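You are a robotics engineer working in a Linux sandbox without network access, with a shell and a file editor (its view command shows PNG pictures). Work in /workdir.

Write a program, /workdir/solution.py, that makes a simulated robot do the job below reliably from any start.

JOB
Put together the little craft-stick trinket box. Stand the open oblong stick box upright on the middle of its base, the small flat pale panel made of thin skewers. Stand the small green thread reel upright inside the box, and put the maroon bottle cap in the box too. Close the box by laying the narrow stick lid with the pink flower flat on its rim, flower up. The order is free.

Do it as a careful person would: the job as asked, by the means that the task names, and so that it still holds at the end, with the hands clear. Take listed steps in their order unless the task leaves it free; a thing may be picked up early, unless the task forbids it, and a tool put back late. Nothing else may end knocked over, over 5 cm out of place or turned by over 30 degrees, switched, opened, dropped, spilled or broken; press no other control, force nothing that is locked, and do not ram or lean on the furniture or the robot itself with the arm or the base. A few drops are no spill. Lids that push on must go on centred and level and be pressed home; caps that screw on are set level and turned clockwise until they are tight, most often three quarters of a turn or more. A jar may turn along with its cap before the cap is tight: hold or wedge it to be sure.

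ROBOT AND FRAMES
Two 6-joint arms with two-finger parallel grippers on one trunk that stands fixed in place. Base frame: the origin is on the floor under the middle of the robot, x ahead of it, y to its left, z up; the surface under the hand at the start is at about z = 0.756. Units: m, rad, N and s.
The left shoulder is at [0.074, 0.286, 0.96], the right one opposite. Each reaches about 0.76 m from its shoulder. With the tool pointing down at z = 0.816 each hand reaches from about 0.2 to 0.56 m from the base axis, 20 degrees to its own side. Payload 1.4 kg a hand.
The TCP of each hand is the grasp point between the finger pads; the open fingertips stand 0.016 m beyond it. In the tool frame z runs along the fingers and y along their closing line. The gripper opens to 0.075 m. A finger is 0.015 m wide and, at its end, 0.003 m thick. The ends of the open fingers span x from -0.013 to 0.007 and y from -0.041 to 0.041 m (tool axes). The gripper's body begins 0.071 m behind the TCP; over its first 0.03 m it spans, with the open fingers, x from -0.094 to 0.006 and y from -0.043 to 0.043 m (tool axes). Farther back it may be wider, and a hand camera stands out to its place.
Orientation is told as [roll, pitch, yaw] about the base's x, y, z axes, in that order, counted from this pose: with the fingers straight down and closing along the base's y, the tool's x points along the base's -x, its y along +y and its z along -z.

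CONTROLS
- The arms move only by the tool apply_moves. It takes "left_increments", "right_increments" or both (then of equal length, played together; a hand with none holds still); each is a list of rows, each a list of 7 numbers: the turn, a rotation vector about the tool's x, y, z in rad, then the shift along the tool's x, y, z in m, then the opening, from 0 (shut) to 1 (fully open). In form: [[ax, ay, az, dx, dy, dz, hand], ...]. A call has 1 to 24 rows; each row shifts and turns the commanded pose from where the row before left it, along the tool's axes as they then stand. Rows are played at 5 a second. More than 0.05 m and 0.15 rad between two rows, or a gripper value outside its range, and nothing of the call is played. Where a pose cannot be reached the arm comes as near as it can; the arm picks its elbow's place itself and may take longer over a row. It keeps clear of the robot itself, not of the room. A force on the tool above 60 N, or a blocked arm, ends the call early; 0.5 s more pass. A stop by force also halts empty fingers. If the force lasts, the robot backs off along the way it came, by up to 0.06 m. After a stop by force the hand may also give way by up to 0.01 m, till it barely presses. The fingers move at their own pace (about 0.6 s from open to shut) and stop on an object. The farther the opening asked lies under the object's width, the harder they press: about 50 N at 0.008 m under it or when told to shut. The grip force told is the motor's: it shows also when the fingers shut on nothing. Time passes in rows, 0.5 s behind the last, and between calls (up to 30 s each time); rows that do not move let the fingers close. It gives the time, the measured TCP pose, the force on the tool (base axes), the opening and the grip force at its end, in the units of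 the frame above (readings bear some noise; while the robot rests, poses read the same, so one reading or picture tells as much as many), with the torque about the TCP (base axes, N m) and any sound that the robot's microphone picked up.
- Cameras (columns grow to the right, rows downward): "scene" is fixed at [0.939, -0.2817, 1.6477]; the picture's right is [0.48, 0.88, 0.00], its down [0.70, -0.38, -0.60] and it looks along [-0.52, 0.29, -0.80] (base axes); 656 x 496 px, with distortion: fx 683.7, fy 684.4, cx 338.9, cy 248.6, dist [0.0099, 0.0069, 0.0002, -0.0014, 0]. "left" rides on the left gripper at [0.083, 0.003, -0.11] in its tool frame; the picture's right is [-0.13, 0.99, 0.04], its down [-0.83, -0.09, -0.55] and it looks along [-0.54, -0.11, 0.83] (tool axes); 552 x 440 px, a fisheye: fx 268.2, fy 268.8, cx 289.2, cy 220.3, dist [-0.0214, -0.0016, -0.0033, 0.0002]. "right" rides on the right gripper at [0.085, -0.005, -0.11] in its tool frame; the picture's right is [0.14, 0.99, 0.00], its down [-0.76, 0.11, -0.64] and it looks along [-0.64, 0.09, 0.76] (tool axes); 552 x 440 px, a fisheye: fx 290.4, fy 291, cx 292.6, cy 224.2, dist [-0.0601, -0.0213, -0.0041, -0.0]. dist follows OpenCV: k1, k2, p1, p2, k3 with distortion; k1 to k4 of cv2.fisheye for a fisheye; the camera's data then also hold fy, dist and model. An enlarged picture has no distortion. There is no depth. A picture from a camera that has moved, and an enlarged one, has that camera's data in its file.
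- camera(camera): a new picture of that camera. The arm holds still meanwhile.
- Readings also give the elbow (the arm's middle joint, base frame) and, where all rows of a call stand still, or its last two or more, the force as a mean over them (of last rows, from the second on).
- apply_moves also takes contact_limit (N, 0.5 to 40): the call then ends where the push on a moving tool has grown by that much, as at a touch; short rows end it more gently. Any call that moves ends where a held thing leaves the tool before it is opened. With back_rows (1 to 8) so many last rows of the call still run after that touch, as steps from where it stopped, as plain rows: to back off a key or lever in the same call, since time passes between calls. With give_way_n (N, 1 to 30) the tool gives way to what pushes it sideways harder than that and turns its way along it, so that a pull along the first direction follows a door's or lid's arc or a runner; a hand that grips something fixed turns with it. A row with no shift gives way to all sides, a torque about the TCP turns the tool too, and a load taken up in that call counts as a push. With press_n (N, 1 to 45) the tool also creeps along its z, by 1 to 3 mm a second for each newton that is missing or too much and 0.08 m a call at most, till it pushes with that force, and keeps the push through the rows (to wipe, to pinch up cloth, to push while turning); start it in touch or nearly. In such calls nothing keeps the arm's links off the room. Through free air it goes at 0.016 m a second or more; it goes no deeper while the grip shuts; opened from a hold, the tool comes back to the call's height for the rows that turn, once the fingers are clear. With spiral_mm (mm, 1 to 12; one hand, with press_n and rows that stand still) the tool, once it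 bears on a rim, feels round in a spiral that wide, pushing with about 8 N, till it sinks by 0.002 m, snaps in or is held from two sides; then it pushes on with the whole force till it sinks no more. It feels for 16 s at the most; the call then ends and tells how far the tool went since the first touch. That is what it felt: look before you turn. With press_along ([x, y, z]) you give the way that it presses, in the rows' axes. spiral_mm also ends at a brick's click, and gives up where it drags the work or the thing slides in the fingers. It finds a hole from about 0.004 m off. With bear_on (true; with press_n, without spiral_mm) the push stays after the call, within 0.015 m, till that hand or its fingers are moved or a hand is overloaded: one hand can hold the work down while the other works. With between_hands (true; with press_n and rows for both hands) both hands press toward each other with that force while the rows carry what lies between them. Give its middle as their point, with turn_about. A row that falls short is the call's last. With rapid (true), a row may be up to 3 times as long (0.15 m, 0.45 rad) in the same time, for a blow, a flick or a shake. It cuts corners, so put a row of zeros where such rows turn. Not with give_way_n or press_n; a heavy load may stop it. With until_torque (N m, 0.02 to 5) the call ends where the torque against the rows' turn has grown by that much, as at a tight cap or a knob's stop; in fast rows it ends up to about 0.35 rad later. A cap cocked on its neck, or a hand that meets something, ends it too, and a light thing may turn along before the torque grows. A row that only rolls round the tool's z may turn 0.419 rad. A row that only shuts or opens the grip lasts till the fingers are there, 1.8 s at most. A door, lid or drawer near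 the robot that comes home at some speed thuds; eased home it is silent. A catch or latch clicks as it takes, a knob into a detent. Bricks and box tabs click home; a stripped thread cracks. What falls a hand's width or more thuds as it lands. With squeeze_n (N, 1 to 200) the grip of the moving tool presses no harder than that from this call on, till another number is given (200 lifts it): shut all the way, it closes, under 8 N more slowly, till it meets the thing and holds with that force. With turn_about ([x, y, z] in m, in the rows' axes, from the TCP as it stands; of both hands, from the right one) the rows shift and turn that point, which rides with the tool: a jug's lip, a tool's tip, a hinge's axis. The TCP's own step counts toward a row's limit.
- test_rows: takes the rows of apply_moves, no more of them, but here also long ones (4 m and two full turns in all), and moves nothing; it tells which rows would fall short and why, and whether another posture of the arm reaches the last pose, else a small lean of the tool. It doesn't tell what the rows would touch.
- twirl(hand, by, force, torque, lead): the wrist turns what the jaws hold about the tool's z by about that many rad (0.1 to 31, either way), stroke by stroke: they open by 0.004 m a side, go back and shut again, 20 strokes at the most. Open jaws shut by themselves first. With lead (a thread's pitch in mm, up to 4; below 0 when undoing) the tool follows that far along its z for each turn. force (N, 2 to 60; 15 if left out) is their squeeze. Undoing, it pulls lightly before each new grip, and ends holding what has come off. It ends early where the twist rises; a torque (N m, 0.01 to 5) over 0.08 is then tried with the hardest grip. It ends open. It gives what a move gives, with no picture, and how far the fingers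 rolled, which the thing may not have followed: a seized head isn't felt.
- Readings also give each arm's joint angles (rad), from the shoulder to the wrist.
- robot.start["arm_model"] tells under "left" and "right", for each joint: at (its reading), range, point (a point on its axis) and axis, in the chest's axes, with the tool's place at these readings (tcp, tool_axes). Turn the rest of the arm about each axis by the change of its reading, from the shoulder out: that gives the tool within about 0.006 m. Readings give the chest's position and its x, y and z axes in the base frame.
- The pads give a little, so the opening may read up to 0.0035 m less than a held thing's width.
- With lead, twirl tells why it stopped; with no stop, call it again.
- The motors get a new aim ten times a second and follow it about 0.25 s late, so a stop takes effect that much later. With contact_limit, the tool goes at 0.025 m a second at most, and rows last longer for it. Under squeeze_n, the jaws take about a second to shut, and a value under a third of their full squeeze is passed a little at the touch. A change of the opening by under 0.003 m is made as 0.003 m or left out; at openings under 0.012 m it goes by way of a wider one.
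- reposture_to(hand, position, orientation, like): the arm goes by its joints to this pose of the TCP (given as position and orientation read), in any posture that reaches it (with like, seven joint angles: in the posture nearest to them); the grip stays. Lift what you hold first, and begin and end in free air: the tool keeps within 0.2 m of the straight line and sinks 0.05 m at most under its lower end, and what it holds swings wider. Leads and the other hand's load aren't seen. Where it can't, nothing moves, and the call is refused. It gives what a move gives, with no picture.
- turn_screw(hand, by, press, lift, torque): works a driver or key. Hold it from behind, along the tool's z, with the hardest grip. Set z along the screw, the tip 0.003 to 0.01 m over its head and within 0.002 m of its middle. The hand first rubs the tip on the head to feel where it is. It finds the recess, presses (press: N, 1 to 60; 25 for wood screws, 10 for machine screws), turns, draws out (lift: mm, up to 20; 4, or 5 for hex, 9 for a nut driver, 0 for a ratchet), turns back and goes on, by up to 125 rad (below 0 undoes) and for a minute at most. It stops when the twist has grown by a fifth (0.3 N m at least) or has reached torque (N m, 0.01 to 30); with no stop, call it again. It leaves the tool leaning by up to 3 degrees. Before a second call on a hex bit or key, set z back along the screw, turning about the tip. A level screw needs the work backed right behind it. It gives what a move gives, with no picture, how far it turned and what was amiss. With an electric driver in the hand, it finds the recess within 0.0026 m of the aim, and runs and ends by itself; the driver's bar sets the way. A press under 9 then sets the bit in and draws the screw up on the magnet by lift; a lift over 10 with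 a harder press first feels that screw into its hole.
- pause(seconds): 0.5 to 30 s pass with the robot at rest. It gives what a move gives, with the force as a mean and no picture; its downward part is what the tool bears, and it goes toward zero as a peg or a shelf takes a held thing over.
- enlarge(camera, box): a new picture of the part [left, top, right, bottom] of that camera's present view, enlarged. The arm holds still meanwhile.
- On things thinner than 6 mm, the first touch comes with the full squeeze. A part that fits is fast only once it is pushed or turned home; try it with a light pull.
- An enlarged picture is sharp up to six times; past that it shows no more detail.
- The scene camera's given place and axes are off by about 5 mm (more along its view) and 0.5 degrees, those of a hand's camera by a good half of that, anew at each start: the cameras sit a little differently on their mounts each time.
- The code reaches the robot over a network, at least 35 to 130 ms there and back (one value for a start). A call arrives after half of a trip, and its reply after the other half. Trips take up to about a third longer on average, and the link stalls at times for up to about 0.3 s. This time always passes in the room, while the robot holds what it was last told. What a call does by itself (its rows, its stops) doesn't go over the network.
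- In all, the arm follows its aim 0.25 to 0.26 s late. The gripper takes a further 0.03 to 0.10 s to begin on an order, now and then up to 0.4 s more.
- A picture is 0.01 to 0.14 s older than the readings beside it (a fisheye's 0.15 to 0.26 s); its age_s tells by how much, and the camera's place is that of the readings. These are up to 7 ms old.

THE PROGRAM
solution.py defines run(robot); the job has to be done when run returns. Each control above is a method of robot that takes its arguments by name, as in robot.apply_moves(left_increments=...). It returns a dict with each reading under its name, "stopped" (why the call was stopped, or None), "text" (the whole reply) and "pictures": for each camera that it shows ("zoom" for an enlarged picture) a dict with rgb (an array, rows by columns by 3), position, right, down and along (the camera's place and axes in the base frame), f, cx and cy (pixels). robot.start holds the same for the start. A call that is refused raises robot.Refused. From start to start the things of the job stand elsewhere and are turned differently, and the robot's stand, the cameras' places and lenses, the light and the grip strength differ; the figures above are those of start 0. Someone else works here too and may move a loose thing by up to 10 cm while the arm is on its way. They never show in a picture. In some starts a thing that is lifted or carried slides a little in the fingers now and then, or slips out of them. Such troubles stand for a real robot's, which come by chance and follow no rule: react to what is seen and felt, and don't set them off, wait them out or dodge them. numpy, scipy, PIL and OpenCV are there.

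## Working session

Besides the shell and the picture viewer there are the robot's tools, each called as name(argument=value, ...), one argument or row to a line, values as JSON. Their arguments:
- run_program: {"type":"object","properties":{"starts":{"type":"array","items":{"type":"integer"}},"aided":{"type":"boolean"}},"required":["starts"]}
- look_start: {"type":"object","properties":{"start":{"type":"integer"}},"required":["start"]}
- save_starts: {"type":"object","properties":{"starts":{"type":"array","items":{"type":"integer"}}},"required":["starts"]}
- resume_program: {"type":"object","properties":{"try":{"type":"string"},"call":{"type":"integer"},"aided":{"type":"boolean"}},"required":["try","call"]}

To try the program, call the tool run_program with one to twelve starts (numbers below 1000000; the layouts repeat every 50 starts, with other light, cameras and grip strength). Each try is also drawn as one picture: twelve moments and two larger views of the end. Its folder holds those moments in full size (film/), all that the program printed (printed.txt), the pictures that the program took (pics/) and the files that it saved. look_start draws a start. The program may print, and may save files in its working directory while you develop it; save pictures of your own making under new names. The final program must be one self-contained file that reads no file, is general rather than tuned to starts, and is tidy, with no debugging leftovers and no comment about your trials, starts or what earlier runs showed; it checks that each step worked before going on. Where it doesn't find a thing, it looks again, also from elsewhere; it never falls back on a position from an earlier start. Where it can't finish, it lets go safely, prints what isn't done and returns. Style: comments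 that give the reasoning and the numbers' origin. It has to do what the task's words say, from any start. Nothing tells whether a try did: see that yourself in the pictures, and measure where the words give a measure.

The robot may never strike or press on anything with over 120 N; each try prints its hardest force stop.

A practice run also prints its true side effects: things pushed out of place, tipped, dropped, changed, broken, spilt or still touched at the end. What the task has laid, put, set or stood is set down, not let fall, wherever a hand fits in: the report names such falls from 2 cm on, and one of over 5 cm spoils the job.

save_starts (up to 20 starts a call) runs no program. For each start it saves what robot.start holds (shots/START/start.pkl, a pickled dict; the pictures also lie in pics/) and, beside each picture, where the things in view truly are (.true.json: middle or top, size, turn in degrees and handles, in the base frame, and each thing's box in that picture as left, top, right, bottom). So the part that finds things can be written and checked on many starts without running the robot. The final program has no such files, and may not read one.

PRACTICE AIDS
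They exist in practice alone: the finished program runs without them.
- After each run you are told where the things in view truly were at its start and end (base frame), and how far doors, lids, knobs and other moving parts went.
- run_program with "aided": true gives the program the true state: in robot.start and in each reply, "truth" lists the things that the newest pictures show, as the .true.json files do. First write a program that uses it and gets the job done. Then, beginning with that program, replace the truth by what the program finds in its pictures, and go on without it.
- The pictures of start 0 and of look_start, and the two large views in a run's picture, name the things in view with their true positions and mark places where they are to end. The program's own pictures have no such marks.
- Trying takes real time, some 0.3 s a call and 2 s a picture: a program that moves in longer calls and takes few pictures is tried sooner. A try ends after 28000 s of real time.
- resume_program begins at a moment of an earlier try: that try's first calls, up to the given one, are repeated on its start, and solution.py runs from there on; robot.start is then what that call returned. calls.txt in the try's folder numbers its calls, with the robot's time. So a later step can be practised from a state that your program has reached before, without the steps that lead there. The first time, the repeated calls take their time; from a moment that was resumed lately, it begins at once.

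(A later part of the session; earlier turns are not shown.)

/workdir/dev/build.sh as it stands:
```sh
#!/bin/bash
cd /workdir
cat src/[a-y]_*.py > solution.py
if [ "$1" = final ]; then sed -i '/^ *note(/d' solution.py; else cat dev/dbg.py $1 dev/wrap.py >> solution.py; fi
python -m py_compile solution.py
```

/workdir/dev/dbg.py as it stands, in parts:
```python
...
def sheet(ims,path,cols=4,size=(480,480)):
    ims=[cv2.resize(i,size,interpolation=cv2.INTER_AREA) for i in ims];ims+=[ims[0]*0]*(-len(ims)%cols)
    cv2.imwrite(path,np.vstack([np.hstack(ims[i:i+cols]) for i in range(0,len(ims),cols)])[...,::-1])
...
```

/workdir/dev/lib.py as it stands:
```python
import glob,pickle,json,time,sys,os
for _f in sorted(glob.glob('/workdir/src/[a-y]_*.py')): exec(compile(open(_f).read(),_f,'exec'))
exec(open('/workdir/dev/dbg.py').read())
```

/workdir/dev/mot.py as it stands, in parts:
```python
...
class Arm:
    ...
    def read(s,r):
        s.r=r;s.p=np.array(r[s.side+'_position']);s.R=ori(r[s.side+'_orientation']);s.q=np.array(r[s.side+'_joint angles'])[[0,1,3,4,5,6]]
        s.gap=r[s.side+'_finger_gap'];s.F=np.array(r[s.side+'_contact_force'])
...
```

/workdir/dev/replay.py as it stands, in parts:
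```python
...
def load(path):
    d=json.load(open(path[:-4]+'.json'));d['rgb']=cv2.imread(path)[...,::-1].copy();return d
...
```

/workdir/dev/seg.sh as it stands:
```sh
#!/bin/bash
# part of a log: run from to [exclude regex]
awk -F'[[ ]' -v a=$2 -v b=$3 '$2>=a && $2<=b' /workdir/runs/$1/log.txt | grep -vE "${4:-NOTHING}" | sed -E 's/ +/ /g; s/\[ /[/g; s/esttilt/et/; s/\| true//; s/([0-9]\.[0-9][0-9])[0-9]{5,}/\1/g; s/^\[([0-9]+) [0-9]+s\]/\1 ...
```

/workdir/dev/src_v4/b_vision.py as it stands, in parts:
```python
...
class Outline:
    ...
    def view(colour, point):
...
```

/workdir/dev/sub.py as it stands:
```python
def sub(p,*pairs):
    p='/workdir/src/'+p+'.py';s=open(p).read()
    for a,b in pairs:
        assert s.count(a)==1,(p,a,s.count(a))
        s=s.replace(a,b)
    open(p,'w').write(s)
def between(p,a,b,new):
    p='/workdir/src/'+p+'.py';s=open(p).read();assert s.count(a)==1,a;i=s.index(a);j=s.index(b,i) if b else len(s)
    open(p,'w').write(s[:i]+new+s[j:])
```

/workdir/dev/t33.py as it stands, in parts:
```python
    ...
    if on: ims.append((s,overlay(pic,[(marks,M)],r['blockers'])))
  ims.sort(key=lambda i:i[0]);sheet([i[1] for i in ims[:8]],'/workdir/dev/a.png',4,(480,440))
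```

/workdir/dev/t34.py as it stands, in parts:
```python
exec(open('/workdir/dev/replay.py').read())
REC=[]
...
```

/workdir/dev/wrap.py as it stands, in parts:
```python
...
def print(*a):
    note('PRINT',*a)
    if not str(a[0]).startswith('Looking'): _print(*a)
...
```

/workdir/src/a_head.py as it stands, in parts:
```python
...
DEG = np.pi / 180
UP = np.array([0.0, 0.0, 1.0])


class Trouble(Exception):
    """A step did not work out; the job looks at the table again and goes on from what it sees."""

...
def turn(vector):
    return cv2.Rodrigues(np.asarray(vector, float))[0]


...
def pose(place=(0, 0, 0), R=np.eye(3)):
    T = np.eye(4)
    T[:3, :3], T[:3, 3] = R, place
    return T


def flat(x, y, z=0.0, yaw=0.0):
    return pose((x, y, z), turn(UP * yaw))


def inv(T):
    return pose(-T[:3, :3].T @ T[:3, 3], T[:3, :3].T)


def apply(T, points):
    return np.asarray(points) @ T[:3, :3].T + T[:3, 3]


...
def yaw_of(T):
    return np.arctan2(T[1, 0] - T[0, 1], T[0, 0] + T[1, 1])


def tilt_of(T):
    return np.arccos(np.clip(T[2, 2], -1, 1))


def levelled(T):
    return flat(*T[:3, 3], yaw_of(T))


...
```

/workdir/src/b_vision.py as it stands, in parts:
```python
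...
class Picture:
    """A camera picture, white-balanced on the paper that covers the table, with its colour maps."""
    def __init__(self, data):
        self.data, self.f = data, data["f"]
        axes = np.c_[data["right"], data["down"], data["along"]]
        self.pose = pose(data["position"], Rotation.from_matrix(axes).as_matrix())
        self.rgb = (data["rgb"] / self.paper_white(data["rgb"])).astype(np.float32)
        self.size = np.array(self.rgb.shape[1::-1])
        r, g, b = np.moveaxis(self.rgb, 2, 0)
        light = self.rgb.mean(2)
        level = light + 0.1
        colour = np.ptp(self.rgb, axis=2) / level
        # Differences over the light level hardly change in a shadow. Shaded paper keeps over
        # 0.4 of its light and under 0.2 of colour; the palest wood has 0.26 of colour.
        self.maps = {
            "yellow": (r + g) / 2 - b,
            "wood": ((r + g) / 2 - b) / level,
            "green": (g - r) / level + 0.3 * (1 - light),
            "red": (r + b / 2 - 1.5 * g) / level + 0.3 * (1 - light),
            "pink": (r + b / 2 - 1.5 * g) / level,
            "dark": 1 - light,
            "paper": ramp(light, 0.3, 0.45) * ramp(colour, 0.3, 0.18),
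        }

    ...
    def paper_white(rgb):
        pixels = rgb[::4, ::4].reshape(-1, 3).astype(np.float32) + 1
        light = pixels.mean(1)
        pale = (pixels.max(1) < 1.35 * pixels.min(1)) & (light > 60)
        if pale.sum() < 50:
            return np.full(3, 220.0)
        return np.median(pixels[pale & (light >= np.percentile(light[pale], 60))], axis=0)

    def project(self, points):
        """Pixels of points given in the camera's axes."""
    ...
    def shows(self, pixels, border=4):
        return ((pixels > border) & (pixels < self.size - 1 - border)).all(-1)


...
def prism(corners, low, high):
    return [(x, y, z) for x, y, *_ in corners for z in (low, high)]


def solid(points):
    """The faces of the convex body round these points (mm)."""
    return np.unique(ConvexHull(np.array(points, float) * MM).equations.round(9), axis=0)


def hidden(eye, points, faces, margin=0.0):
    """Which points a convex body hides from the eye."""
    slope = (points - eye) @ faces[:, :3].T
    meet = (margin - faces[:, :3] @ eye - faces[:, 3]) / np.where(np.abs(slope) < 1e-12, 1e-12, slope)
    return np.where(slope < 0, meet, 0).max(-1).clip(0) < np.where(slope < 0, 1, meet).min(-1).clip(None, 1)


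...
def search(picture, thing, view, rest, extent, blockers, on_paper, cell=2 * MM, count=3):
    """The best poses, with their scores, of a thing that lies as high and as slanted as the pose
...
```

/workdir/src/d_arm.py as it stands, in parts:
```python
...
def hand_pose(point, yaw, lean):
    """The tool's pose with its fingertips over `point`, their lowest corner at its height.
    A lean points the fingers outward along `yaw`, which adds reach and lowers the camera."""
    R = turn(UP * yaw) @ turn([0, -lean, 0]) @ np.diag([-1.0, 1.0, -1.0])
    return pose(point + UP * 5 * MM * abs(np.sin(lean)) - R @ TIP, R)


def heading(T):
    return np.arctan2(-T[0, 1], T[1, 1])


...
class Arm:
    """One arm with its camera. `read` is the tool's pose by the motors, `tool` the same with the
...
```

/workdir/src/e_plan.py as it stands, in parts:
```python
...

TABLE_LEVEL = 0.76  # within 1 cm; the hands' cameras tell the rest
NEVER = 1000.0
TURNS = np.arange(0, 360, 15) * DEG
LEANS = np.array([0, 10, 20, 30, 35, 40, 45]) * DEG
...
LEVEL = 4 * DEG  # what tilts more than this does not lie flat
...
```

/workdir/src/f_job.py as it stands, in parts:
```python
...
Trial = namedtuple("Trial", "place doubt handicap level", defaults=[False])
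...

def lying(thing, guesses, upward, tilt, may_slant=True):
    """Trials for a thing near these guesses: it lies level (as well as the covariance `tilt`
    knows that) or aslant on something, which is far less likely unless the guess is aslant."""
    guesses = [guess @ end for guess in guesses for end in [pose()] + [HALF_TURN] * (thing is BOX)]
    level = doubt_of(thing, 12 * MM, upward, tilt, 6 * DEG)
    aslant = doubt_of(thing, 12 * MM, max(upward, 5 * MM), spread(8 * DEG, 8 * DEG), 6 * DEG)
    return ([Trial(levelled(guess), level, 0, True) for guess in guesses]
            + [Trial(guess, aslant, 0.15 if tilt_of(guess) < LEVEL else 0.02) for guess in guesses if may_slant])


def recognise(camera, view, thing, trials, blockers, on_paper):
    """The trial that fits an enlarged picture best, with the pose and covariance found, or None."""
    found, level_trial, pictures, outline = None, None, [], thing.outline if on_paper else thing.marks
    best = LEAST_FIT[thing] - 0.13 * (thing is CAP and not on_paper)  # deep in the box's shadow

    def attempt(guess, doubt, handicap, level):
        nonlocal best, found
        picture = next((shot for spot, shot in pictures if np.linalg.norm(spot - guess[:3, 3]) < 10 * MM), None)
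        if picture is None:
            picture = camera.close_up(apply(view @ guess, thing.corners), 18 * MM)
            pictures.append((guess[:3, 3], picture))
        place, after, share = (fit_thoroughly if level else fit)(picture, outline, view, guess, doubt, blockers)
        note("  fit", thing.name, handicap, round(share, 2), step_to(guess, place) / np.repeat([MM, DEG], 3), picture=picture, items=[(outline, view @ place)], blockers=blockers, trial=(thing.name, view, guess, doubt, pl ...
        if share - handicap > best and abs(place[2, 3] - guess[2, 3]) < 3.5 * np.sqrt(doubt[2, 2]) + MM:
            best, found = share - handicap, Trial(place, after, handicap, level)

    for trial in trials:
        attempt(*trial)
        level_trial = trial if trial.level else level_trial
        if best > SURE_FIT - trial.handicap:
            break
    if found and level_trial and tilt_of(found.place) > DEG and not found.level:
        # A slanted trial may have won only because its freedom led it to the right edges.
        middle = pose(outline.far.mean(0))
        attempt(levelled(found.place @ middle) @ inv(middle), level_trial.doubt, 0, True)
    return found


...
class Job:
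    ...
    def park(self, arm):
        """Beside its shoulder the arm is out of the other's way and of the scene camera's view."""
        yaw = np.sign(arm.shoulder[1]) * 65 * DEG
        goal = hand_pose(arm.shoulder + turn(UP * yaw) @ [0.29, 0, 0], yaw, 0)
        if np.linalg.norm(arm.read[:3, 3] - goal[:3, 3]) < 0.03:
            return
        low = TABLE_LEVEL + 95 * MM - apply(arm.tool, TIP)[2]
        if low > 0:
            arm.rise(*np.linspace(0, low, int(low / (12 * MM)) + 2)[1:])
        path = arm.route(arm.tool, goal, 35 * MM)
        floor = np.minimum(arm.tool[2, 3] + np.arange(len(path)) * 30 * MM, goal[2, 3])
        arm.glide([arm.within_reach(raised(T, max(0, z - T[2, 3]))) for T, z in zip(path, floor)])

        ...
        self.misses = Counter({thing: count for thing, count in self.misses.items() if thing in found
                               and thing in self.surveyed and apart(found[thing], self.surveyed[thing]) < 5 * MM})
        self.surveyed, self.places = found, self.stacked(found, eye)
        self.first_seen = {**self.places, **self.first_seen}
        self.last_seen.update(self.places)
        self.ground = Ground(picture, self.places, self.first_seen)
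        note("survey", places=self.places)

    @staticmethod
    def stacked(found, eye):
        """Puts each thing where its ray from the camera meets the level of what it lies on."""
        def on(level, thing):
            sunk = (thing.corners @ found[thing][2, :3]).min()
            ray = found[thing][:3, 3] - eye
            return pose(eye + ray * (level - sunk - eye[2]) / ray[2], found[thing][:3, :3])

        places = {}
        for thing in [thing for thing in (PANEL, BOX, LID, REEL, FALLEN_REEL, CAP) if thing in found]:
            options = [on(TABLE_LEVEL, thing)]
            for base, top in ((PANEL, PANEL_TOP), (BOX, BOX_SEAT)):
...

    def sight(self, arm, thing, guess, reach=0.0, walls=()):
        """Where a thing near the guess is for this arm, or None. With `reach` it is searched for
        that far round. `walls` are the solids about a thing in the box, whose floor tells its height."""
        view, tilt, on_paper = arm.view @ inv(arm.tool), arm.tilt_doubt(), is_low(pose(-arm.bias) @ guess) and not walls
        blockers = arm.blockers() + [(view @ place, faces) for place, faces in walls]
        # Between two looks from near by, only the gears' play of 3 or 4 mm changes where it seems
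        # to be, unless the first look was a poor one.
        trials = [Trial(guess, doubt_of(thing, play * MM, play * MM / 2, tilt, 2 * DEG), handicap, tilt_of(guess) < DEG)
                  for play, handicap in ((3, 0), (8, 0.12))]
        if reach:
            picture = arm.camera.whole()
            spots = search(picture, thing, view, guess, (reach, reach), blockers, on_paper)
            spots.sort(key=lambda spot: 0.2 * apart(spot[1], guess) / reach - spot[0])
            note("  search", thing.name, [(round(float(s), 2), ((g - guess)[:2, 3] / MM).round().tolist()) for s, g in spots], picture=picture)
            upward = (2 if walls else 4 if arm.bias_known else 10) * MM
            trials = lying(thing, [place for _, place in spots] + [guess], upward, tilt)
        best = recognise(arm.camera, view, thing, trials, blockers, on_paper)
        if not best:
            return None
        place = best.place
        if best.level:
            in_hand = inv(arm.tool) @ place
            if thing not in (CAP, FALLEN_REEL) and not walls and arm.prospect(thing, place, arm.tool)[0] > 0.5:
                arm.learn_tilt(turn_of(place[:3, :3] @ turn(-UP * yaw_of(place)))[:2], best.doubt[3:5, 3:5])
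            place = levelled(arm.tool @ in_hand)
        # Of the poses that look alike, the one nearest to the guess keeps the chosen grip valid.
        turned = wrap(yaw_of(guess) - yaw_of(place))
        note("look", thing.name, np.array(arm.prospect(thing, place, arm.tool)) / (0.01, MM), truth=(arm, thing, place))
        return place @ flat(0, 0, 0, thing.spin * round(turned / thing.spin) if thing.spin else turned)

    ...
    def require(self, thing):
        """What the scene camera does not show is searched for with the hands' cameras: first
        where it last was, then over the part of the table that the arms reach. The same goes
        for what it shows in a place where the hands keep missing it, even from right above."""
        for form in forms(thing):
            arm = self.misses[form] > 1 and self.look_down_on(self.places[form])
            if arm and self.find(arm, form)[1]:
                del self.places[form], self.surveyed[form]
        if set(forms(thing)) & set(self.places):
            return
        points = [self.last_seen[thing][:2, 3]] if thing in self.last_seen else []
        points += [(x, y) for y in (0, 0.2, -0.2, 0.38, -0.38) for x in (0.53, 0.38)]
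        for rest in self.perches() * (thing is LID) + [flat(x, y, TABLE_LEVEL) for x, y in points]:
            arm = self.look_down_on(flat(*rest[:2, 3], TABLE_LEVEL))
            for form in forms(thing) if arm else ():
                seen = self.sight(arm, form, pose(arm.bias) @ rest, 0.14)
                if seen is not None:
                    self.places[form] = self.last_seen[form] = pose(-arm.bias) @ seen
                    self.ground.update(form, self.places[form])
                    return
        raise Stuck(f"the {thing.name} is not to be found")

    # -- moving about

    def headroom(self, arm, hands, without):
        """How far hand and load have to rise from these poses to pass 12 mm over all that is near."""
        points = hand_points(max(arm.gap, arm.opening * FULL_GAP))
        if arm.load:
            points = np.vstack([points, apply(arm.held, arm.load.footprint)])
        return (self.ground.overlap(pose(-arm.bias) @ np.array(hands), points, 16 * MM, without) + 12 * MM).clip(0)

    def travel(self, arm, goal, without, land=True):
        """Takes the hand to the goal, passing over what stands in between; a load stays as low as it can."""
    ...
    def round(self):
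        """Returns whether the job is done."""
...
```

```bash
cd /workdir && dev/seg.sh 033_start112 0 30 "miss" 150 | head -50; grep -E "survey|MOVE|inside|at seat|bias" runs/033_start112/log.txt | sed 's/  */ /g' | awk '{n=substr($1,2)+0} n>=500' | cut -c1-170 | grep -v "survey lid" | head -60
```

```text
4 fit box 0 0.86 [-4.7 6.1 5.3 -0.1 -0.1 -3.6] #1
5 fit reel 0 0.4 [1.1 2.5 -1.2 0. 0. 0. ] #2
6 fit reel 0 0.18 [0.7 2.3 0.2 0. -0. 0. ] #3
7 fit reel 0 0.27 [-1.9 -2.6 1.2 -0. 0. -0. ] #4
8 fit cap 0 0.39 [-2.1 -2.6 1.2 -0. 0. -0. ] #5
9 fit cap 0 0.0 [0. 0. 0. 0. 0. 0.] #6
10 fit cap 0 0.0 [-0. -0. -0. 0. -0. -0.] #7
11 fit fallen reel 0 0.37 [-1.9 3.1 1.1 -0. -0. 11.6] #8
12 fit fallen reel 0 0.29 [0.1 0.2 -3.2 -0. -0. -1.4] #9
13 fit fallen reel 0 0.25 [-1.7 0. -2.4 -0. -0. -0.9] #10
13 survey box  [521.7 -16.2 770. ] yaw 52 tilt 0 err [0.9 -8. -10. ] et 0.0
16 calibrate left [-0.3 -1.5 -6. ] 0.58 #11
17 search panel [(0.4, [6.0, -84.0]), (0.32, [42.0, -30.0]), (0.3, [-4.0, 128.0])] #12
18 fit panel 0 0.49 [1.1 0.2 -1.8 -1.7 0.8 1.7] #13
19 fit panel 0 0.54 [-0.2 1.6 1.7 -1.2 0.8 -5.7] #14
20 fit panel 0 0.24 [-6.6 0.6 4.5 0.5 0.3 -3.7] #15
21 fit panel 0 0.16 [-0.2 0.5 -1.6 0.3 -0.1 -7.4] #16
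21 fit panel 0.15 0.49 [0.7 1.5 -0.8 -1.7 1.1 1.5] #17
21 fit panel 0.15 0.54 [0. 1.6 1.5 -1.4 0.8 -5.8] #18
21 fit panel 0.15 0.2 [-7. -0.4 6.6 -0.7 1.4 -3.3] #19
21 fit panel 0.15 0.16 [7.3 -0.9 -1.6 -4.6 6.6 -7.4] #20
21 look panel [100. 0.8]  [528. 133.6 770. ] yaw -8 tilt 0 err [45.3 -159.8 -8.2] et 0.0
27 calibrate right [-3.3 -1.1 4.7] 0.58 #21
28 search box [(0.94, [6.0, 8.0]), (0.22, [-24.0, -27.0]), (0.23, [-51.0, -57.0])] #22
29 fit box 0 0.89 [-7.3 -4.9 8.6 -0.9 0.4 0.7] #23
29 look box [100. 1.]  [521.7 -16.2 770. ] yaw 52 tilt 0 err [0.4 -3.5 -1.7] et 0.0
29 bias right [-0.5 4.5 8.3] shift [-0.5 4.5 8.3] False
30 search reel [(0.2, [-24.0, -19.0]), (0.21, [-31.0, -12.0]), (0.21, [6.0, -42.0])] #24
[510 450s] survey panel | true [528. 133.6 770. ] yaw -8 tilt 0 err [ 0.9 -7. -10. ] esttilt 0.0
[521 469s] bias left [-14.5 15.7 5.2] shift [1. 2.3 0.9] False
[533 469s] inside cap [-18.2 -2.2 11.7] 0 true [-20.2 -1.4 12. ]
[537 482s] bias left [-11.6 11. 5.1] shift [ 3. -4.7 -0.1] False
[550 489s] bias left [-13.2 8.5 0.8] shift [-1.6 -2.6 -4.3] False
[563 497s] MOVE box to panel left lean 20 gap 0.075 cost 6.4 [ 3.6 -0. 45.4]
[568 505s] bias left [-15.7 13.4 3.5] shift [-2.5 4.9 2.7] False
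[595 526s] bias left [-8.1 6.3 10.1] shift [ 7.6 -7.1 6.6] False
[599 529s] bias left [-7.5 9. 10.8] shift [0.6 2.7 0.7] False
[627 541s] at seat [-1.9 1.6 -0.8 0.6 2.3 -0.3] | true [524.8 132.5 778. ] yaw 172 tilt 3 err [0.8 2.6 0.9] esttilt 2.2
[651 554s] survey box | true [525.8 132.4 777. ] yaw 174 tilt 0 err [ 6.4 -13.3 -17. ] esttilt 0.0
[678 594s] bias left [-5.9 15.2 15.3] shift [1.5 6.1 4.5] False
[690 594s] inside cap [-16.7 -4.6 11.2] 0 true [-17.9 -4.5 9. ]
[693 600s] bias left [-4.6 14.9 14.2] shift [ 1.3 -0.2 -1.1] False
[706 610s] bias left [-5.5 18.4 16.3] shift [-0.9 3.5 2.1] False
[718 616s] MOVE reel to box left lean 20 gap 0.048 cost 3.6 [-3.6 0. 30.4]
[721 627s] bias left [-4.4 14.6 15.4] shift [ 1.1 -3.8 -0.9] False
[747 646s] bias left [-6.1 14.8 14.4] shift [-1.7 0.2 -1. ] False
[805 669s] at seat [-0.8 0.5 -1.3 -0.6 3. 0.4] | true [505. 134. 786.] yaw -144 tilt 3 err [ 0. 1.6 -1. ] esttilt 4.6
[830 684s] survey box | true [521.7 134.4 777. ] yaw 176 tilt 0 err [ 7.4 -13.3 -17. ] esttilt 0.0
[846 710s] bias left [-5.8 17.3 14.8] shift [0.3 2.5 0.5] False
[848 710s] inside reel [19.9 0.7 9.4] 0 true [18.7 0.7 9. ]
[850 710s] inside cap [-17.4 -4.2 11.2] 0 true [-19.1 -4. 9. ]
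[850 710s] MOVE box to panel left lean 30 gap 0.024 cost 3.7 [42.7 -6.3 50.4]
[853 716s] bias left [-6.6 17.8 16.6] shift [-0.8 0.5 1.8] False
[876 736s] bias left [-10.6 13.8 11.9] shift [-57.4 -8.6 -4.8] True
[899 749s] at seat [-0.4 0.6 0. -0. -1. 0.1] | true [524.8 133.4 777. ] yaw 173 tilt 1 err [ 0.3 5.2 -0. ] esttilt 0.6
[919 763s] survey box | true [525.8 133.4 777. ] yaw 174 tilt 0 err [ 6.3 -13. -17. ] esttilt 0.0
[946 800s] bias left [-6. 14.8 14.9] shift [4.5 1. 3.1] False
[948 800s] inside reel [19.7 0.4 9.3] 0 true [18.8 0.4 9. ]
[950 800s] inside cap [-17.3 -5. 11.6] 0 true [-18.9 -4.6 9. ]
[950 800s] MOVE box to panel left lean 20 gap 0.024 cost 3.0 [42.8 -3.6 50.4]
[954 805s] bias left [-6.8 16.4 17. ] shift [-0.7 1.7 2.1] False
[983 828s] bias left [-2.8 13.6 12.8] shift [10. -2.9 -4.2] True
[1012 844s] at seat [-0.6 1.4 -1. 0.1 -0.8 -0.2] | true [525.8 132.4 777. ] yaw 173 tilt 2 err [0.3 4.5 0.7] esttilt 0.7
[1033 858s] survey box | true [526.8 131.4 777. ] yaw 174 tilt 0 err [ 7. -13.2 -17. ] esttilt 0.0
[1043 873s] bias left [-4.7 16.2 14.7] shift [-2. 2.7 1.9] False
[1045 873s] inside reel [19.3 0.7 8.7] 0 true [18.8 0.4 9. ]
[1047 873s] inside cap [-16.9 -4.6 11.9] 0 true [-19.9 -4.7 9. ]
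[1055 883s] MOVE lid to box left lean 20 gap 0.056 cost 2.5 [30.8 5.5 25.4]
[1059 892s] bias left [-5. 12.1 14. ] shift [-0.3 -4.1 -0.8] False
[1089 915s] bias left [-6.3 18.1 15.1] shift [-1.3 6. 1.1] False
[1120 928s] at seat [-2.4 0.7 -1.8 0.4 -0.9 -0.4] | true [531. 131.5 820. ] yaw 175 tilt 2 err [-1.3 4.3 2. ] esttilt 3.0
[1137 941s] survey box | true [526.8 131.4 777. ] yaw 174 tilt 0 err [ 7.1 -13.5 -17. ] esttilt 0.0
```

```bash
cd /workdir && ls runs/033_start112/pics | head -8; cat > /tmp/t.py <<'E'
exec(open('/workdir/dev/replay.py').read())
fs=sorted(glob.glob('/workdir/runs/033_start112/pics/*_scene.png'))
p=Picture(load(fs[1]));print(p.paper_white(p.data['rgb']))
g=lambda m:np.repeat((m.clip(0,1)*255).astype(np.uint8)[...,None],3,2)
sheet([p.data['rgb'],g(p.maps['paper']),cv2.imread('/workdir/runs/033_start112/v014.jpg')[...,::-1]],'/workdir/dev/a.png',3,(656,496))
E
python /tmp/t.py
```

```text
000_left.json
000_left.png
000_right.json
000_right.png
000_scene.json
000_scene.png
004_scene.json
004_scene.png
[231.  232.  207.5]
```

View /workdir/dev/a.png

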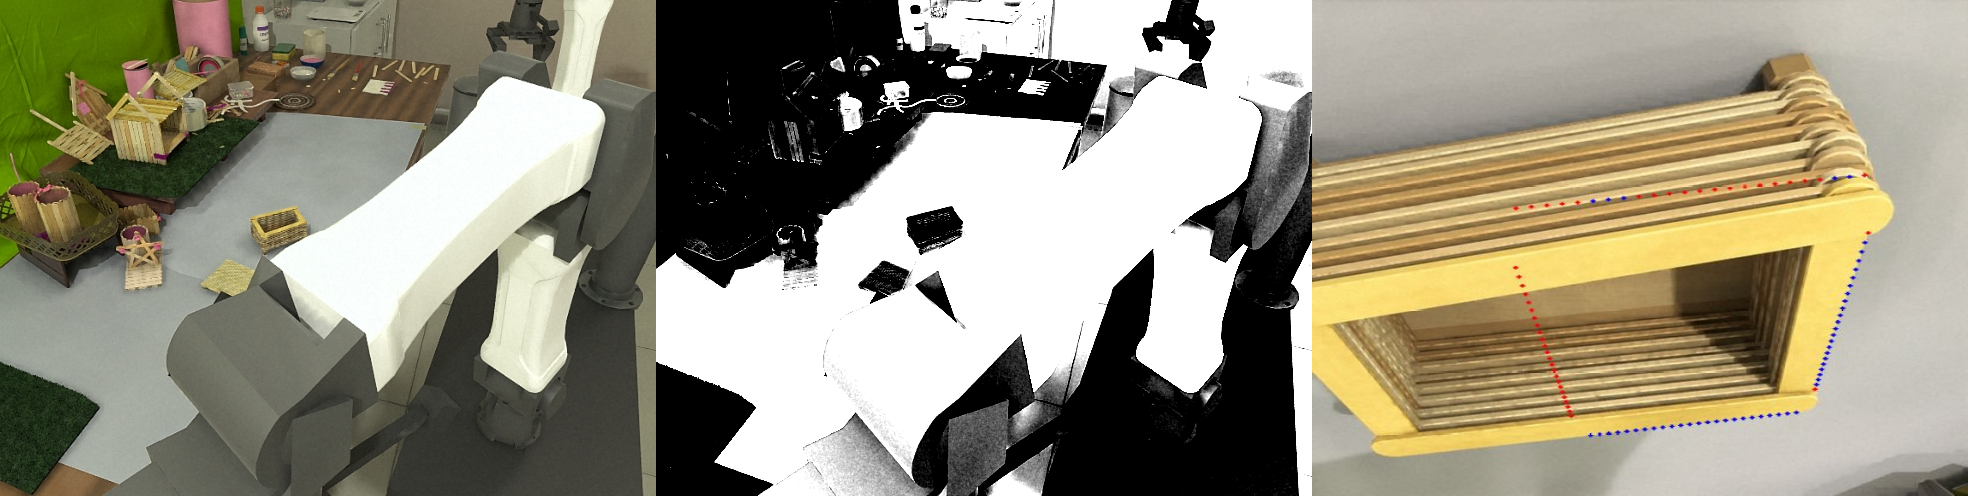

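```bash
cd /workdir && python - <<'E'
import glob,json,numpy as np,re
S={}
for f in glob.glob('runs/*/pics/000_scene.json')+glob.glob('shots/*/pics/*scene.json'):
    s=int(re.search(r'(?:start|shots/)(\d+)',f)[1]);j=json.load(open(f));S[s]=(np.round(j['position'],2).tolist(),round(j['f']))
print('; '.join(f'{s} {v[0]} {v[1]}'.replace(', ',',') for s,v in sorted(S.items())))
import pickle
st=pickle.load(open(glob.glob('shots/*/start.pkl')[0],'rb'));print(st['text'][:200]);print(st['arm_model']['left']['range'])
E
python - <<'E'
import cv2,numpy as np,glob
cv2.imwrite('/workdir/dev/a.png',np.hstack([cv2.imread('/workdir/runs/033_start112/pics/000_scene.png')]+[cv2.resize(cv2.imread(f),(656,496)) for f in sorted(glob.glob('/workdir/runs/033_start112/film/*'))[-2:]]))
E
ls runs/033_start112/film
```

```text
0 [0.94,-0.28,1.65] 684; 1 [0.71,-0.73,1.49] 698; 2 [0.79,0.51,1.38] 575; 3 [0.95,-0.37,1.43] 631; 4 [0.5,-0.6,1.67] 684; 5 [0.66,0.59,1.48] 505; 6 [0.7,0.63,1.35] 580; 7 [0.89,-0.64,1.48] 618; 8 [0.86,-0.41,1.59] 677; 9 [0.95,0.01,1.53] 625; 10 [0.3,-0.66,1.43] 670; 11 [0.65,-0.67,1.57] 691; 12 [0.88,0.37,1.63] 677; 13 [0.9,0.1,1.48] 631; 14 [0.87,0.4,1.33] 611; 15 [0.92,0.62,1.66] 691; 16 [0.91,0.3,1.48] 591; 17 [0.83,-0.57,1.53] 677; 18 [0.93,-0.49,1.54] 617; 19 [0.93,0.35,1.58] 646; 20 [0.9,-0.27,1.56] 675; 21 [0.57,-0.94,1.89] 704; 22 [0.93,0.05,1.42] 624; 23 [1.01,0.76,1.64] 677; 24 [0.92,-0.58,1.31] 684; 25 [0.93,0.38,1.43] 599; 26 [0.79,-0.6,1.52] 670; 27 [0.75,0.49,1.44] 588; 28 [0.88,0.39,1.62] 691; 29 [0.87,0.02,1.53] 608; 50 [1.0,0.49,1.81] 691; 51 [0.93,-0.59,1.47] 654; 52 [0.82,0.44,1.44] 582; 53 [0.89,-0.2,1.57] 620; 54 [0.37,-0.59,1.68] 704; 55 [0.94,0.19,1.58] 631; 56 [0.75,-0.45,1.6] 677; 57 [0.92,-0.02,1.59] 698; 58 [0.77,-0.61,1.5] 677; 59 [0.72,0.5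,1.39] 574; 60 [0.62,0.56,1.37] 562; 61 [0.92,-0.28,1.48] 626; 62 [0.72,-0.44,1.68] 684; 63 [0.9,0.28,1.85] 691; 64 [0.25,-0.69,1.6] 677; 65 [0.63,0.54,1.36] 607; 66 [0.91,0.35,1.44] 597; 67 [0.8,0.3,1.58] 677; 68 [0.9,-0.26,1.65] 677; 69 [0.74,-0.65,1.49] 684; 100 [0.95,0.05,1.56] 670; 101 [0.96,-0.14,1.52] 675; 102 [0.97,-0.55,1.46] 611; 103 [0.72,0.55,1.48] 624; 104 [0.85,-0.89,1.77] 684; 105 [0.71,0.57,1.47] 507; 106 [0.75,0.37,1.6] 666; 107 [0.68,-0.75,1.5] 684; 108 [0.79,0.69,1.8] 691; 109 [0.77,-0.78,1.46] 634; 110 [0.87,0.28,1.5] 617; 111 [1.01,-0.31,1.35] 632; 112 [0.12,0.73,1.39] 536; 113 [0.33,-0.67,1.47] 691; 114 [0.92,0.07,1.51] 682; 115 [0.91,0.19,1.51] 677; 116 [0.63,-0.71,1.58] 684; 117 [0.51,-0.59,1.46] 691; 118 [0.9,0.31,1.45] 545; 119 [0.92,-0.85,1.72] 670; 120 [0.81,0.19,1.58] 657; 121 [0.61,-0.66,1.66] 684
clock: 0.0
left_position: [0.2649, 0.0613, 1.0021]
left_orientation: [-0.012, 0.002, -0.004]
left_contact_force: [-0.4, -0.1, -0.7]
left_wrist_torque: [0.03, 0.01, 0.0]
left_finger_gap: 0.075
left_fin
[[-2.58309, 3.01942], [-1.53589, 2.05949], [0.0, 0.0], [0.03491, 3.05433], [-1.53589, 1.53589], [0.03491, 3.10669], [-2.05949, 2.05949]]
00_0s.png
01_37s.png
02_84s.png
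03_128s.png
04_193s.png
05_301s.png
06_400s.png
07_584s.png
08_684s.png
09_761s.png
10_858s.png
11_984s.png
```

View /workdir/dev/a.png

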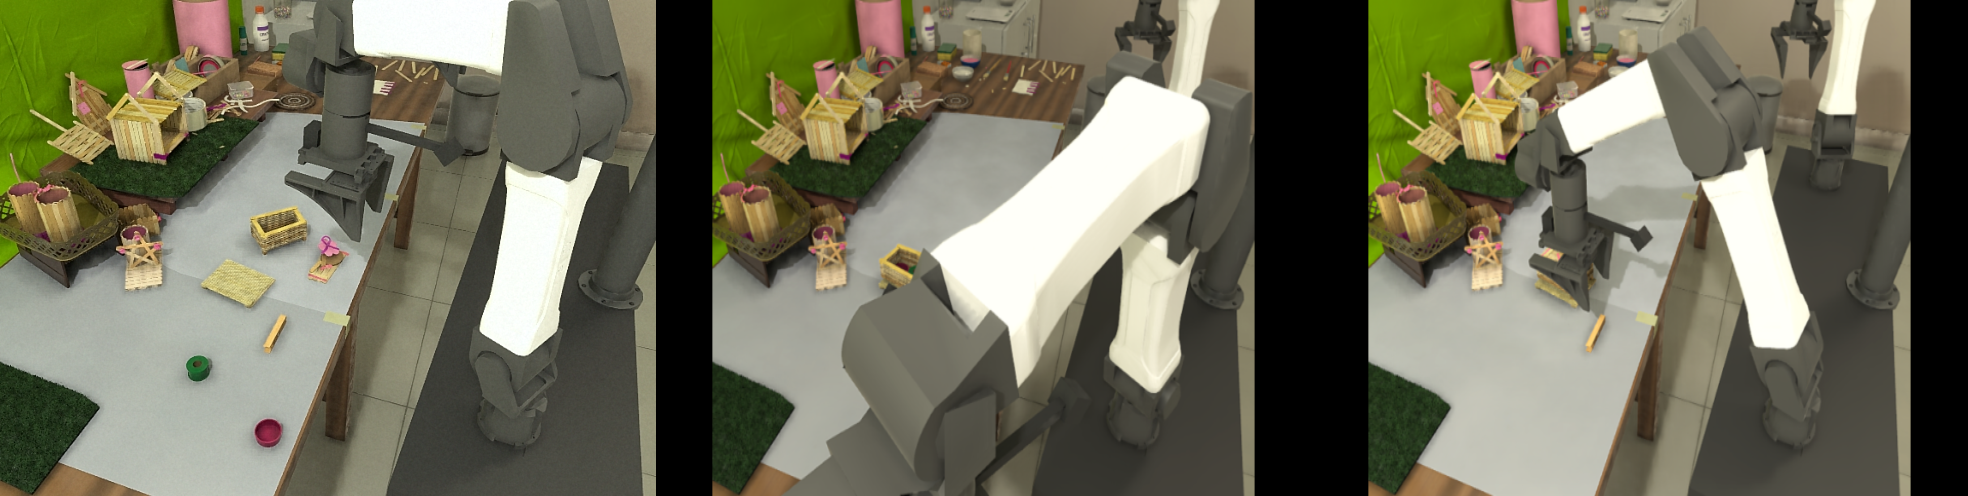

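```bash
cd /workdir && python - <<'E'
import glob,re,numpy as np,collections
S=collections.defaultdict(list)
for f in glob.glob('runs/03[1-3]_*/log.txt'):
    best=0;srch=False
    for l in open(f):
        m=re.search(r'fit (\w+) (\S+) (\S+) ',l)
        if m and m[1]!='fallen': best=max(best,float(m[3])-max(float(m[2]),0));continue
        if ' search ' in l: srch=True;best=0;continue
        m=re.search(r'look (\w+)',l)
        if m: S[m[1],srch].append(best)
        best=0;srch=False
for k,v in sorted(S.items()): print(k,len(v),np.percentile(v,[0,1,3,10,50]).round(2))
E
dev/seg.sh 033_start118 415 430 "xxx" 150 | cut -c1-110 | tail -32; dev/seg.sh 033_start120 12 20 "xxx" 150 | tail -22
```

```text
('box', False) 1812 [0.5  0.64 0.74 0.8  0.89]
('box', True) 259 [0.7  0.73 0.74 0.8  0.89]
('cap', False) 283 [0.72 0.76 0.78 0.9  0.96]
('cap', True) 134 [0.66 0.72 0.76 0.8  0.95]
('lid', False) 459 [0.5  0.56 0.61 0.67 0.78]
('lid', True) 59 [0.51 0.56 0.6  0.63 0.78]
('panel', False) 262 [0.51 0.57 0.61 0.69 0.9 ]
('panel', True) 44 [0.53 0.53 0.56 0.68 0.93]
('reel', False) 268 [0.87 0.88 0.97 1.   1.  ]
('reel', True) 99 [0.84 0.87 0.92 0.95 1.  ]
415 fit cap 0 0.17 [9. -8.2 0.5 -0. -0. -0. ] #295
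415 fit cap 0.15 0.81 [4. -3.4 1.1 -2.8 2. -0. ] #296
415 look cap [100. 2.7]  [599. -1. 773.] yaw -170 tilt 0 err [-0. -1.4 5.2] et 0.0
415 inside cap [-19.9 2.6 9.6] 0 true [-19.5 2.3 9. ]
415 MOVE lid to box left lean 35 gap 0.058 cost 6.3 [-37.5 0. 17.1]
417 search lid [(0.88, [1.0, -3.0]), (0.19, [-97.0, 13.0])] #297
418 fit lid 0 0.8 [-3.6 0.3 3.8 -1.2 0.2 2.6] #298
418 look lid [79.7 1.4]  [437.5 -124.3 757. ] yaw -24 tilt 0 err [-3.9 -1.9 8.1] et 0.0
418 bias left [-5.8 -5.3 5.1] shift [-2.4 -0.7 3.5] False
420 fit lid 0 0.8 [0.1 -0.3 -0.2 -0.1 -0.1 -0.1] #299
420 look lid [79.7 1.4]  [437.5 -124.3 757. ] yaw -24 tilt 0 err [-3.9 -2.2 7.9] et 0.0
420 miss [-1.1 -5.1 -66.2 -1.7 -0.1 2.2] press 0.0 stalls 0 lead [-2.8 -9.8 0.8 -2.3 -1.2 -2.3] margins [76.4 
422 fit lid 0 0.76 [-0.9 -0.3 -0.2 -0. -0.2 0.2] #300
422 fit lid 0.12 0.76 [-0.9 -0.3 -0.2 -0. -0.2 0.2] #301
422 look lid [79.1 1.4]  [437.5 -124.3 757. ] yaw -24 tilt 0 err [-4.9 -2.5 7.6] et 0.0
422 miss [-2.6 1. -52.3 1.8 1.3 0.7] press 1.7 stalls 0 lead [-2.8 -2.9 12.8 -11.4 1.9 -5.3] margins [88.8 70.
424 fit lid 0 0.73 [-0.8 0.9 -2.3 0.4 -0.1 0. ] #302
424 fit lid 0.12 0.75 [-0.3 0.6 -2.6 0.4 -0.3 0.1] #303
424 look lid [80.8 1.5]  [437.5 -124.3 757. ] yaw -24 tilt 0 err [-5.8 -1.9 5.4] et 0.0
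424 miss [1.2 0.6 -40.2 1.5 0.2 0.4] press 0.3 stalls 0 lead [-0.9 14. 2.2 -3.7 0.7 -1.1] margins [90. 71.3]
426 fit lid 0 0.01 [2.1 5.5 -0.5 0.1 0. 0.7] #304
426 fit lid 0.12 0.02 [2.9 6.5 -0.4 0. 0. -0. ] #305
427 search lid [] #306
428 fit lid 0 0.0 [0. 0. 0. 0. 0. 0.] #307
428 fit lid 0.15 0.0 [0. 0. 0. 0. 0. 0.] #308
428 PRINT Looking again, since the lid is no longer there.
12 calibrate left [0.3 0.6 -3.5] 0.78125 #7
13 search cap [(1.0, [-1.0, -13.0]), (0.28, [-7.0, -5.0]), (0.28, [-12.0, -16.0])] #8
14 fit cap 0 0.97 [-4.3 4.3 4.5 -0.5 -2.5 0. ] #9
14 look cap [100. 2.1]  [590. 78. 753.] yaw -74 tilt 0 err [1.5 -8.1 11.5] et 0.0
14 bias left [-5.1 -9.1 4.5] shift [-5.1 -9.1 4.5] False
17 fit cap 0 0.0 [0. 0. 0. 0. 0. 0.] #10
17 fit cap 0.12 0.0 [0. 0. 0. 0. 0. 0.] #11
18 search cap [] #12
19 fit cap 0 0.0 [0. 0. 0. 0. 0. 0.] #13
19 fit cap 0.15 0.0 [0. 0. 0. 0. 0. 0.] #14
19 PRINT Looking again, since the cap is no longer there.
```

```bash
cd /workdir && python - <<'E'
exec(open('/workdir/dev/sub.py').read())
sub('e_plan',('''TABLE_LEVEL = 0.76  # within 1 cm; the hands' cameras tell the rest
NEVER = 1000.0
''',''))
sub('a_head',('''UP = np.array([0.0, 0.0, 1.0])
''','''UP = np.array([0.0, 0.0, 1.0])
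NEVER = 1000.0  # the cost of what cannot be done
TABLE_LEVEL = 0.76  # within 1 cm; the hands' cameras tell the rest
WORK_AREA = np.array([(x, y, TABLE_LEVEL) for x in np.linspace(0.3, 0.65, 18) for y in np.linspace(-0.45, 0.45, 45)])
'''))
sub('b_vision',('''        self.rgb = (data["rgb"] / self.paper_white(data["rgb"])).astype(np.float32)
        self.size = np.array(self.rgb.shape[1::-1])
''','''        self.size = np.array(data["rgb"].shape[1::-1])
        self.rgb = (data["rgb"] / self.paper_white(data["rgb"])).astype(np.float32)
'''),('''    @staticmethod
    def paper_white(rgb):
        pixels = rgb[::4, ::4].reshape(-1, 3).astype(np.float32) + 1
''','''    def paper_white(self, rgb):
        """The usual colour of what is pale and light. In a view of the whole scene only the work
        area counts, since the arms are whiter than the paper."""
        spots = self.project(apply(inv(self.pose), WORK_AREA))
        columns, rows = spots[self.shows(spots)].astype(int).T
        overview = self.data.get("model") != "fisheye" and len(rows) > len(spots) / 2
        pixels = (rgb[rows, columns] if overview else rgb[::4, ::4].reshape(-1, 3)).astype(np.float32) + 1
'''))
sub('d_arm',('''    # -- moving

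''','''    def parking(self, eye):
        """A pose out of the other arm's way, swung aside just so far that the arm (a slab 40 cm
        long and 33 cm high) hides least of the table from this eye."""
        slab = solid(prism([(-50, -60), (400, -60), (400, 60), (-50, 60)], -20, 330))
        frames = [flat(*self.shoulder, np.sign(self.shoulder[1]) * swing * DEG) for swing in (65, 85, 105, 125)]
        frame = min(frames, key=lambda T: hidden(apply(inv(T), eye), apply(inv(T), WORK_AREA), slab).sum())
        return hand_pose(apply(frame, (0.29, 0, 0)), yaw_of(frame), 0)

    # -- moving

'''))
sub('f_job',('''        """Beside its shoulder the arm is out of the other's way and of the scene camera's view."""
        yaw = np.sign(arm.shoulder[1]) * 65 * DEG
        goal = hand_pose(arm.shoulder + turn(UP * yaw) @ [0.29, 0, 0], yaw, 0)
''','''        """Lifts the hand straight up until it is over everything, and swings it away."""
        goal = arm.parking(self.scene.lens.pose[:3, 3])
'''),
('''level_trial.doubt, 0, True)''','''*level_trial[1:])'''),
('''def lying(thing, guesses, upward, tilt, may_slant=True):''','''def lying(thing, guesses, upward, tilt, may_slant=True, handicap=0.0):'''),
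('''    return ([Trial(levelled(guess), level, 0, True) for guess in guesses]
            + [Trial(guess, aslant, 0.15 if tilt_of(guess) < LEVEL else 0.02) for guess in guesses if may_slant])''',
'''    return ([Trial(levelled(guess), level, handicap, True) for guess in guesses]
            + [Trial(guess, aslant, handicap + (0.15 if tilt_of(guess) < LEVEL else 0.02))
               for guess in guesses if may_slant])'''),
('''reach=0.0, walls=()):''','''reach=0.0, walls=(), handicap=0.0):'''),
(''' + [guess], upward, tilt)''',''' + [guess], upward, tilt, handicap=handicap)'''),
('''                seen = self.sight(arm, form, pose(arm.bias) @ rest, 0.14)''','''                # With no hint of where it is, half of an outline (any square corner) is not enough.
                seen = self.sight(arm, form, pose(arm.bias) @ rest, 0.14, handicap=0.12)'''))
E
cat > /tmp/t.py <<'E'
exec(open('/workdir/dev/replay.py').read())
import re
S={}
for f in glob.glob('runs/*/pics/000_scene.json')+glob.glob('shots/*/pics/*scene.json'):
    S[int(re.search(r'(?:start|shots/)(\d+)',f)[1])]=f
for s,f in sorted(S.items()):
    p=Picture(load(f[:-5]+'.png'));out=[]
    for sg in(1,-1):
        a=Arm.__new__(Arm);a.shoulder=np.array([.074,.286*sg,.96]);out.append(round(heading(a.parking(p.pose[:3,3]))/DEG))
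    w=p.paper_white(p.data['rgb']);p.data['model']='fisheye';p.data['dist']=[0]*4;w0=p.paper_white(p.data['rgb'])
    if out!=[65,-65] or np.abs(w/w0-1).max()>.03 or (w==w0).all() and 0: print(s,p.pose[:3,3].round(2).tolist(),out,w,w0)
E
python /tmp/t.py; dev/build.sh
```

```text
1 [0.71, -0.73, 1.49] [65, -65] [244. 244. 233.] [241. 238. 223.]
3 [0.95, -0.37, 1.43] [65, -65] [239. 228. 229.] [232. 222. 223.]
7 [0.89, -0.64, 1.48] [65, -65] [253. 256. 256.] [240. 254. 249.]
8 [0.86, -0.41, 1.59] [65, -65] [194. 214. 212.] [212. 221. 210.]
11 [0.65, -0.67, 1.57] [65, -65] [176. 197. 206.] [172. 191. 200.]
13 [0.9, 0.1, 1.48] [65, -65] [212.  222.  205.5] [209. 216. 199.]
14 [0.87, 0.4, 1.33] [65, -65] [213. 224. 228.] [208. 218. 221.]
18 [0.93, -0.49, 1.54] [65, -65] [209.5 224.5 206. ] [206. 219. 199.]
21 [0.57, -0.94, 1.89] [65, -65] [253. 255. 252.] [238. 244. 238.]
52 [0.82, 0.44, 1.44] [65, -65] [213. 224. 211.] [214. 222. 201.]
54 [0.37, -0.59, 1.68] [65, -65] [178. 191. 188.] [206. 209. 190.]
58 [0.77, -0.61, 1.5] [65, -65] [221. 213. 217.] [216. 208. 210.]
61 [0.92, -0.28, 1.48] [65, -65] [200. 200. 212.] [195. 195. 205.]
62 [0.72, -0.44, 1.68] [65, -65] [214. 216. 198.] [231. 224. 199.]
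64 [0.25, -0.69, 1.6] [65, -85] [256. 256. 256.] [255. 255. 256.]
104 [0.85, -0.89, 1.77] [65, -65] [218. 231. 228.] [207. 213. 201.]
109 [0.77, -0.78, 1.46] [65, -65] [223. 225. 212.] [220. 218. 204.]
112 [0.12, 0.73, 1.39] [105, -65] [182. 187. 177.] [182. 187. 177.]
115 [0.91, 0.19, 1.51] [65, -65] [191. 205. 197.] [186. 199. 186.]
117 [0.51, -0.59, 1.46] [65, -65] [212. 224. 226.] [210. 219. 219.]
119 [0.92, -0.85, 1.72] [65, -65] [256. 256. 256.] [246. 245. 251.]
```

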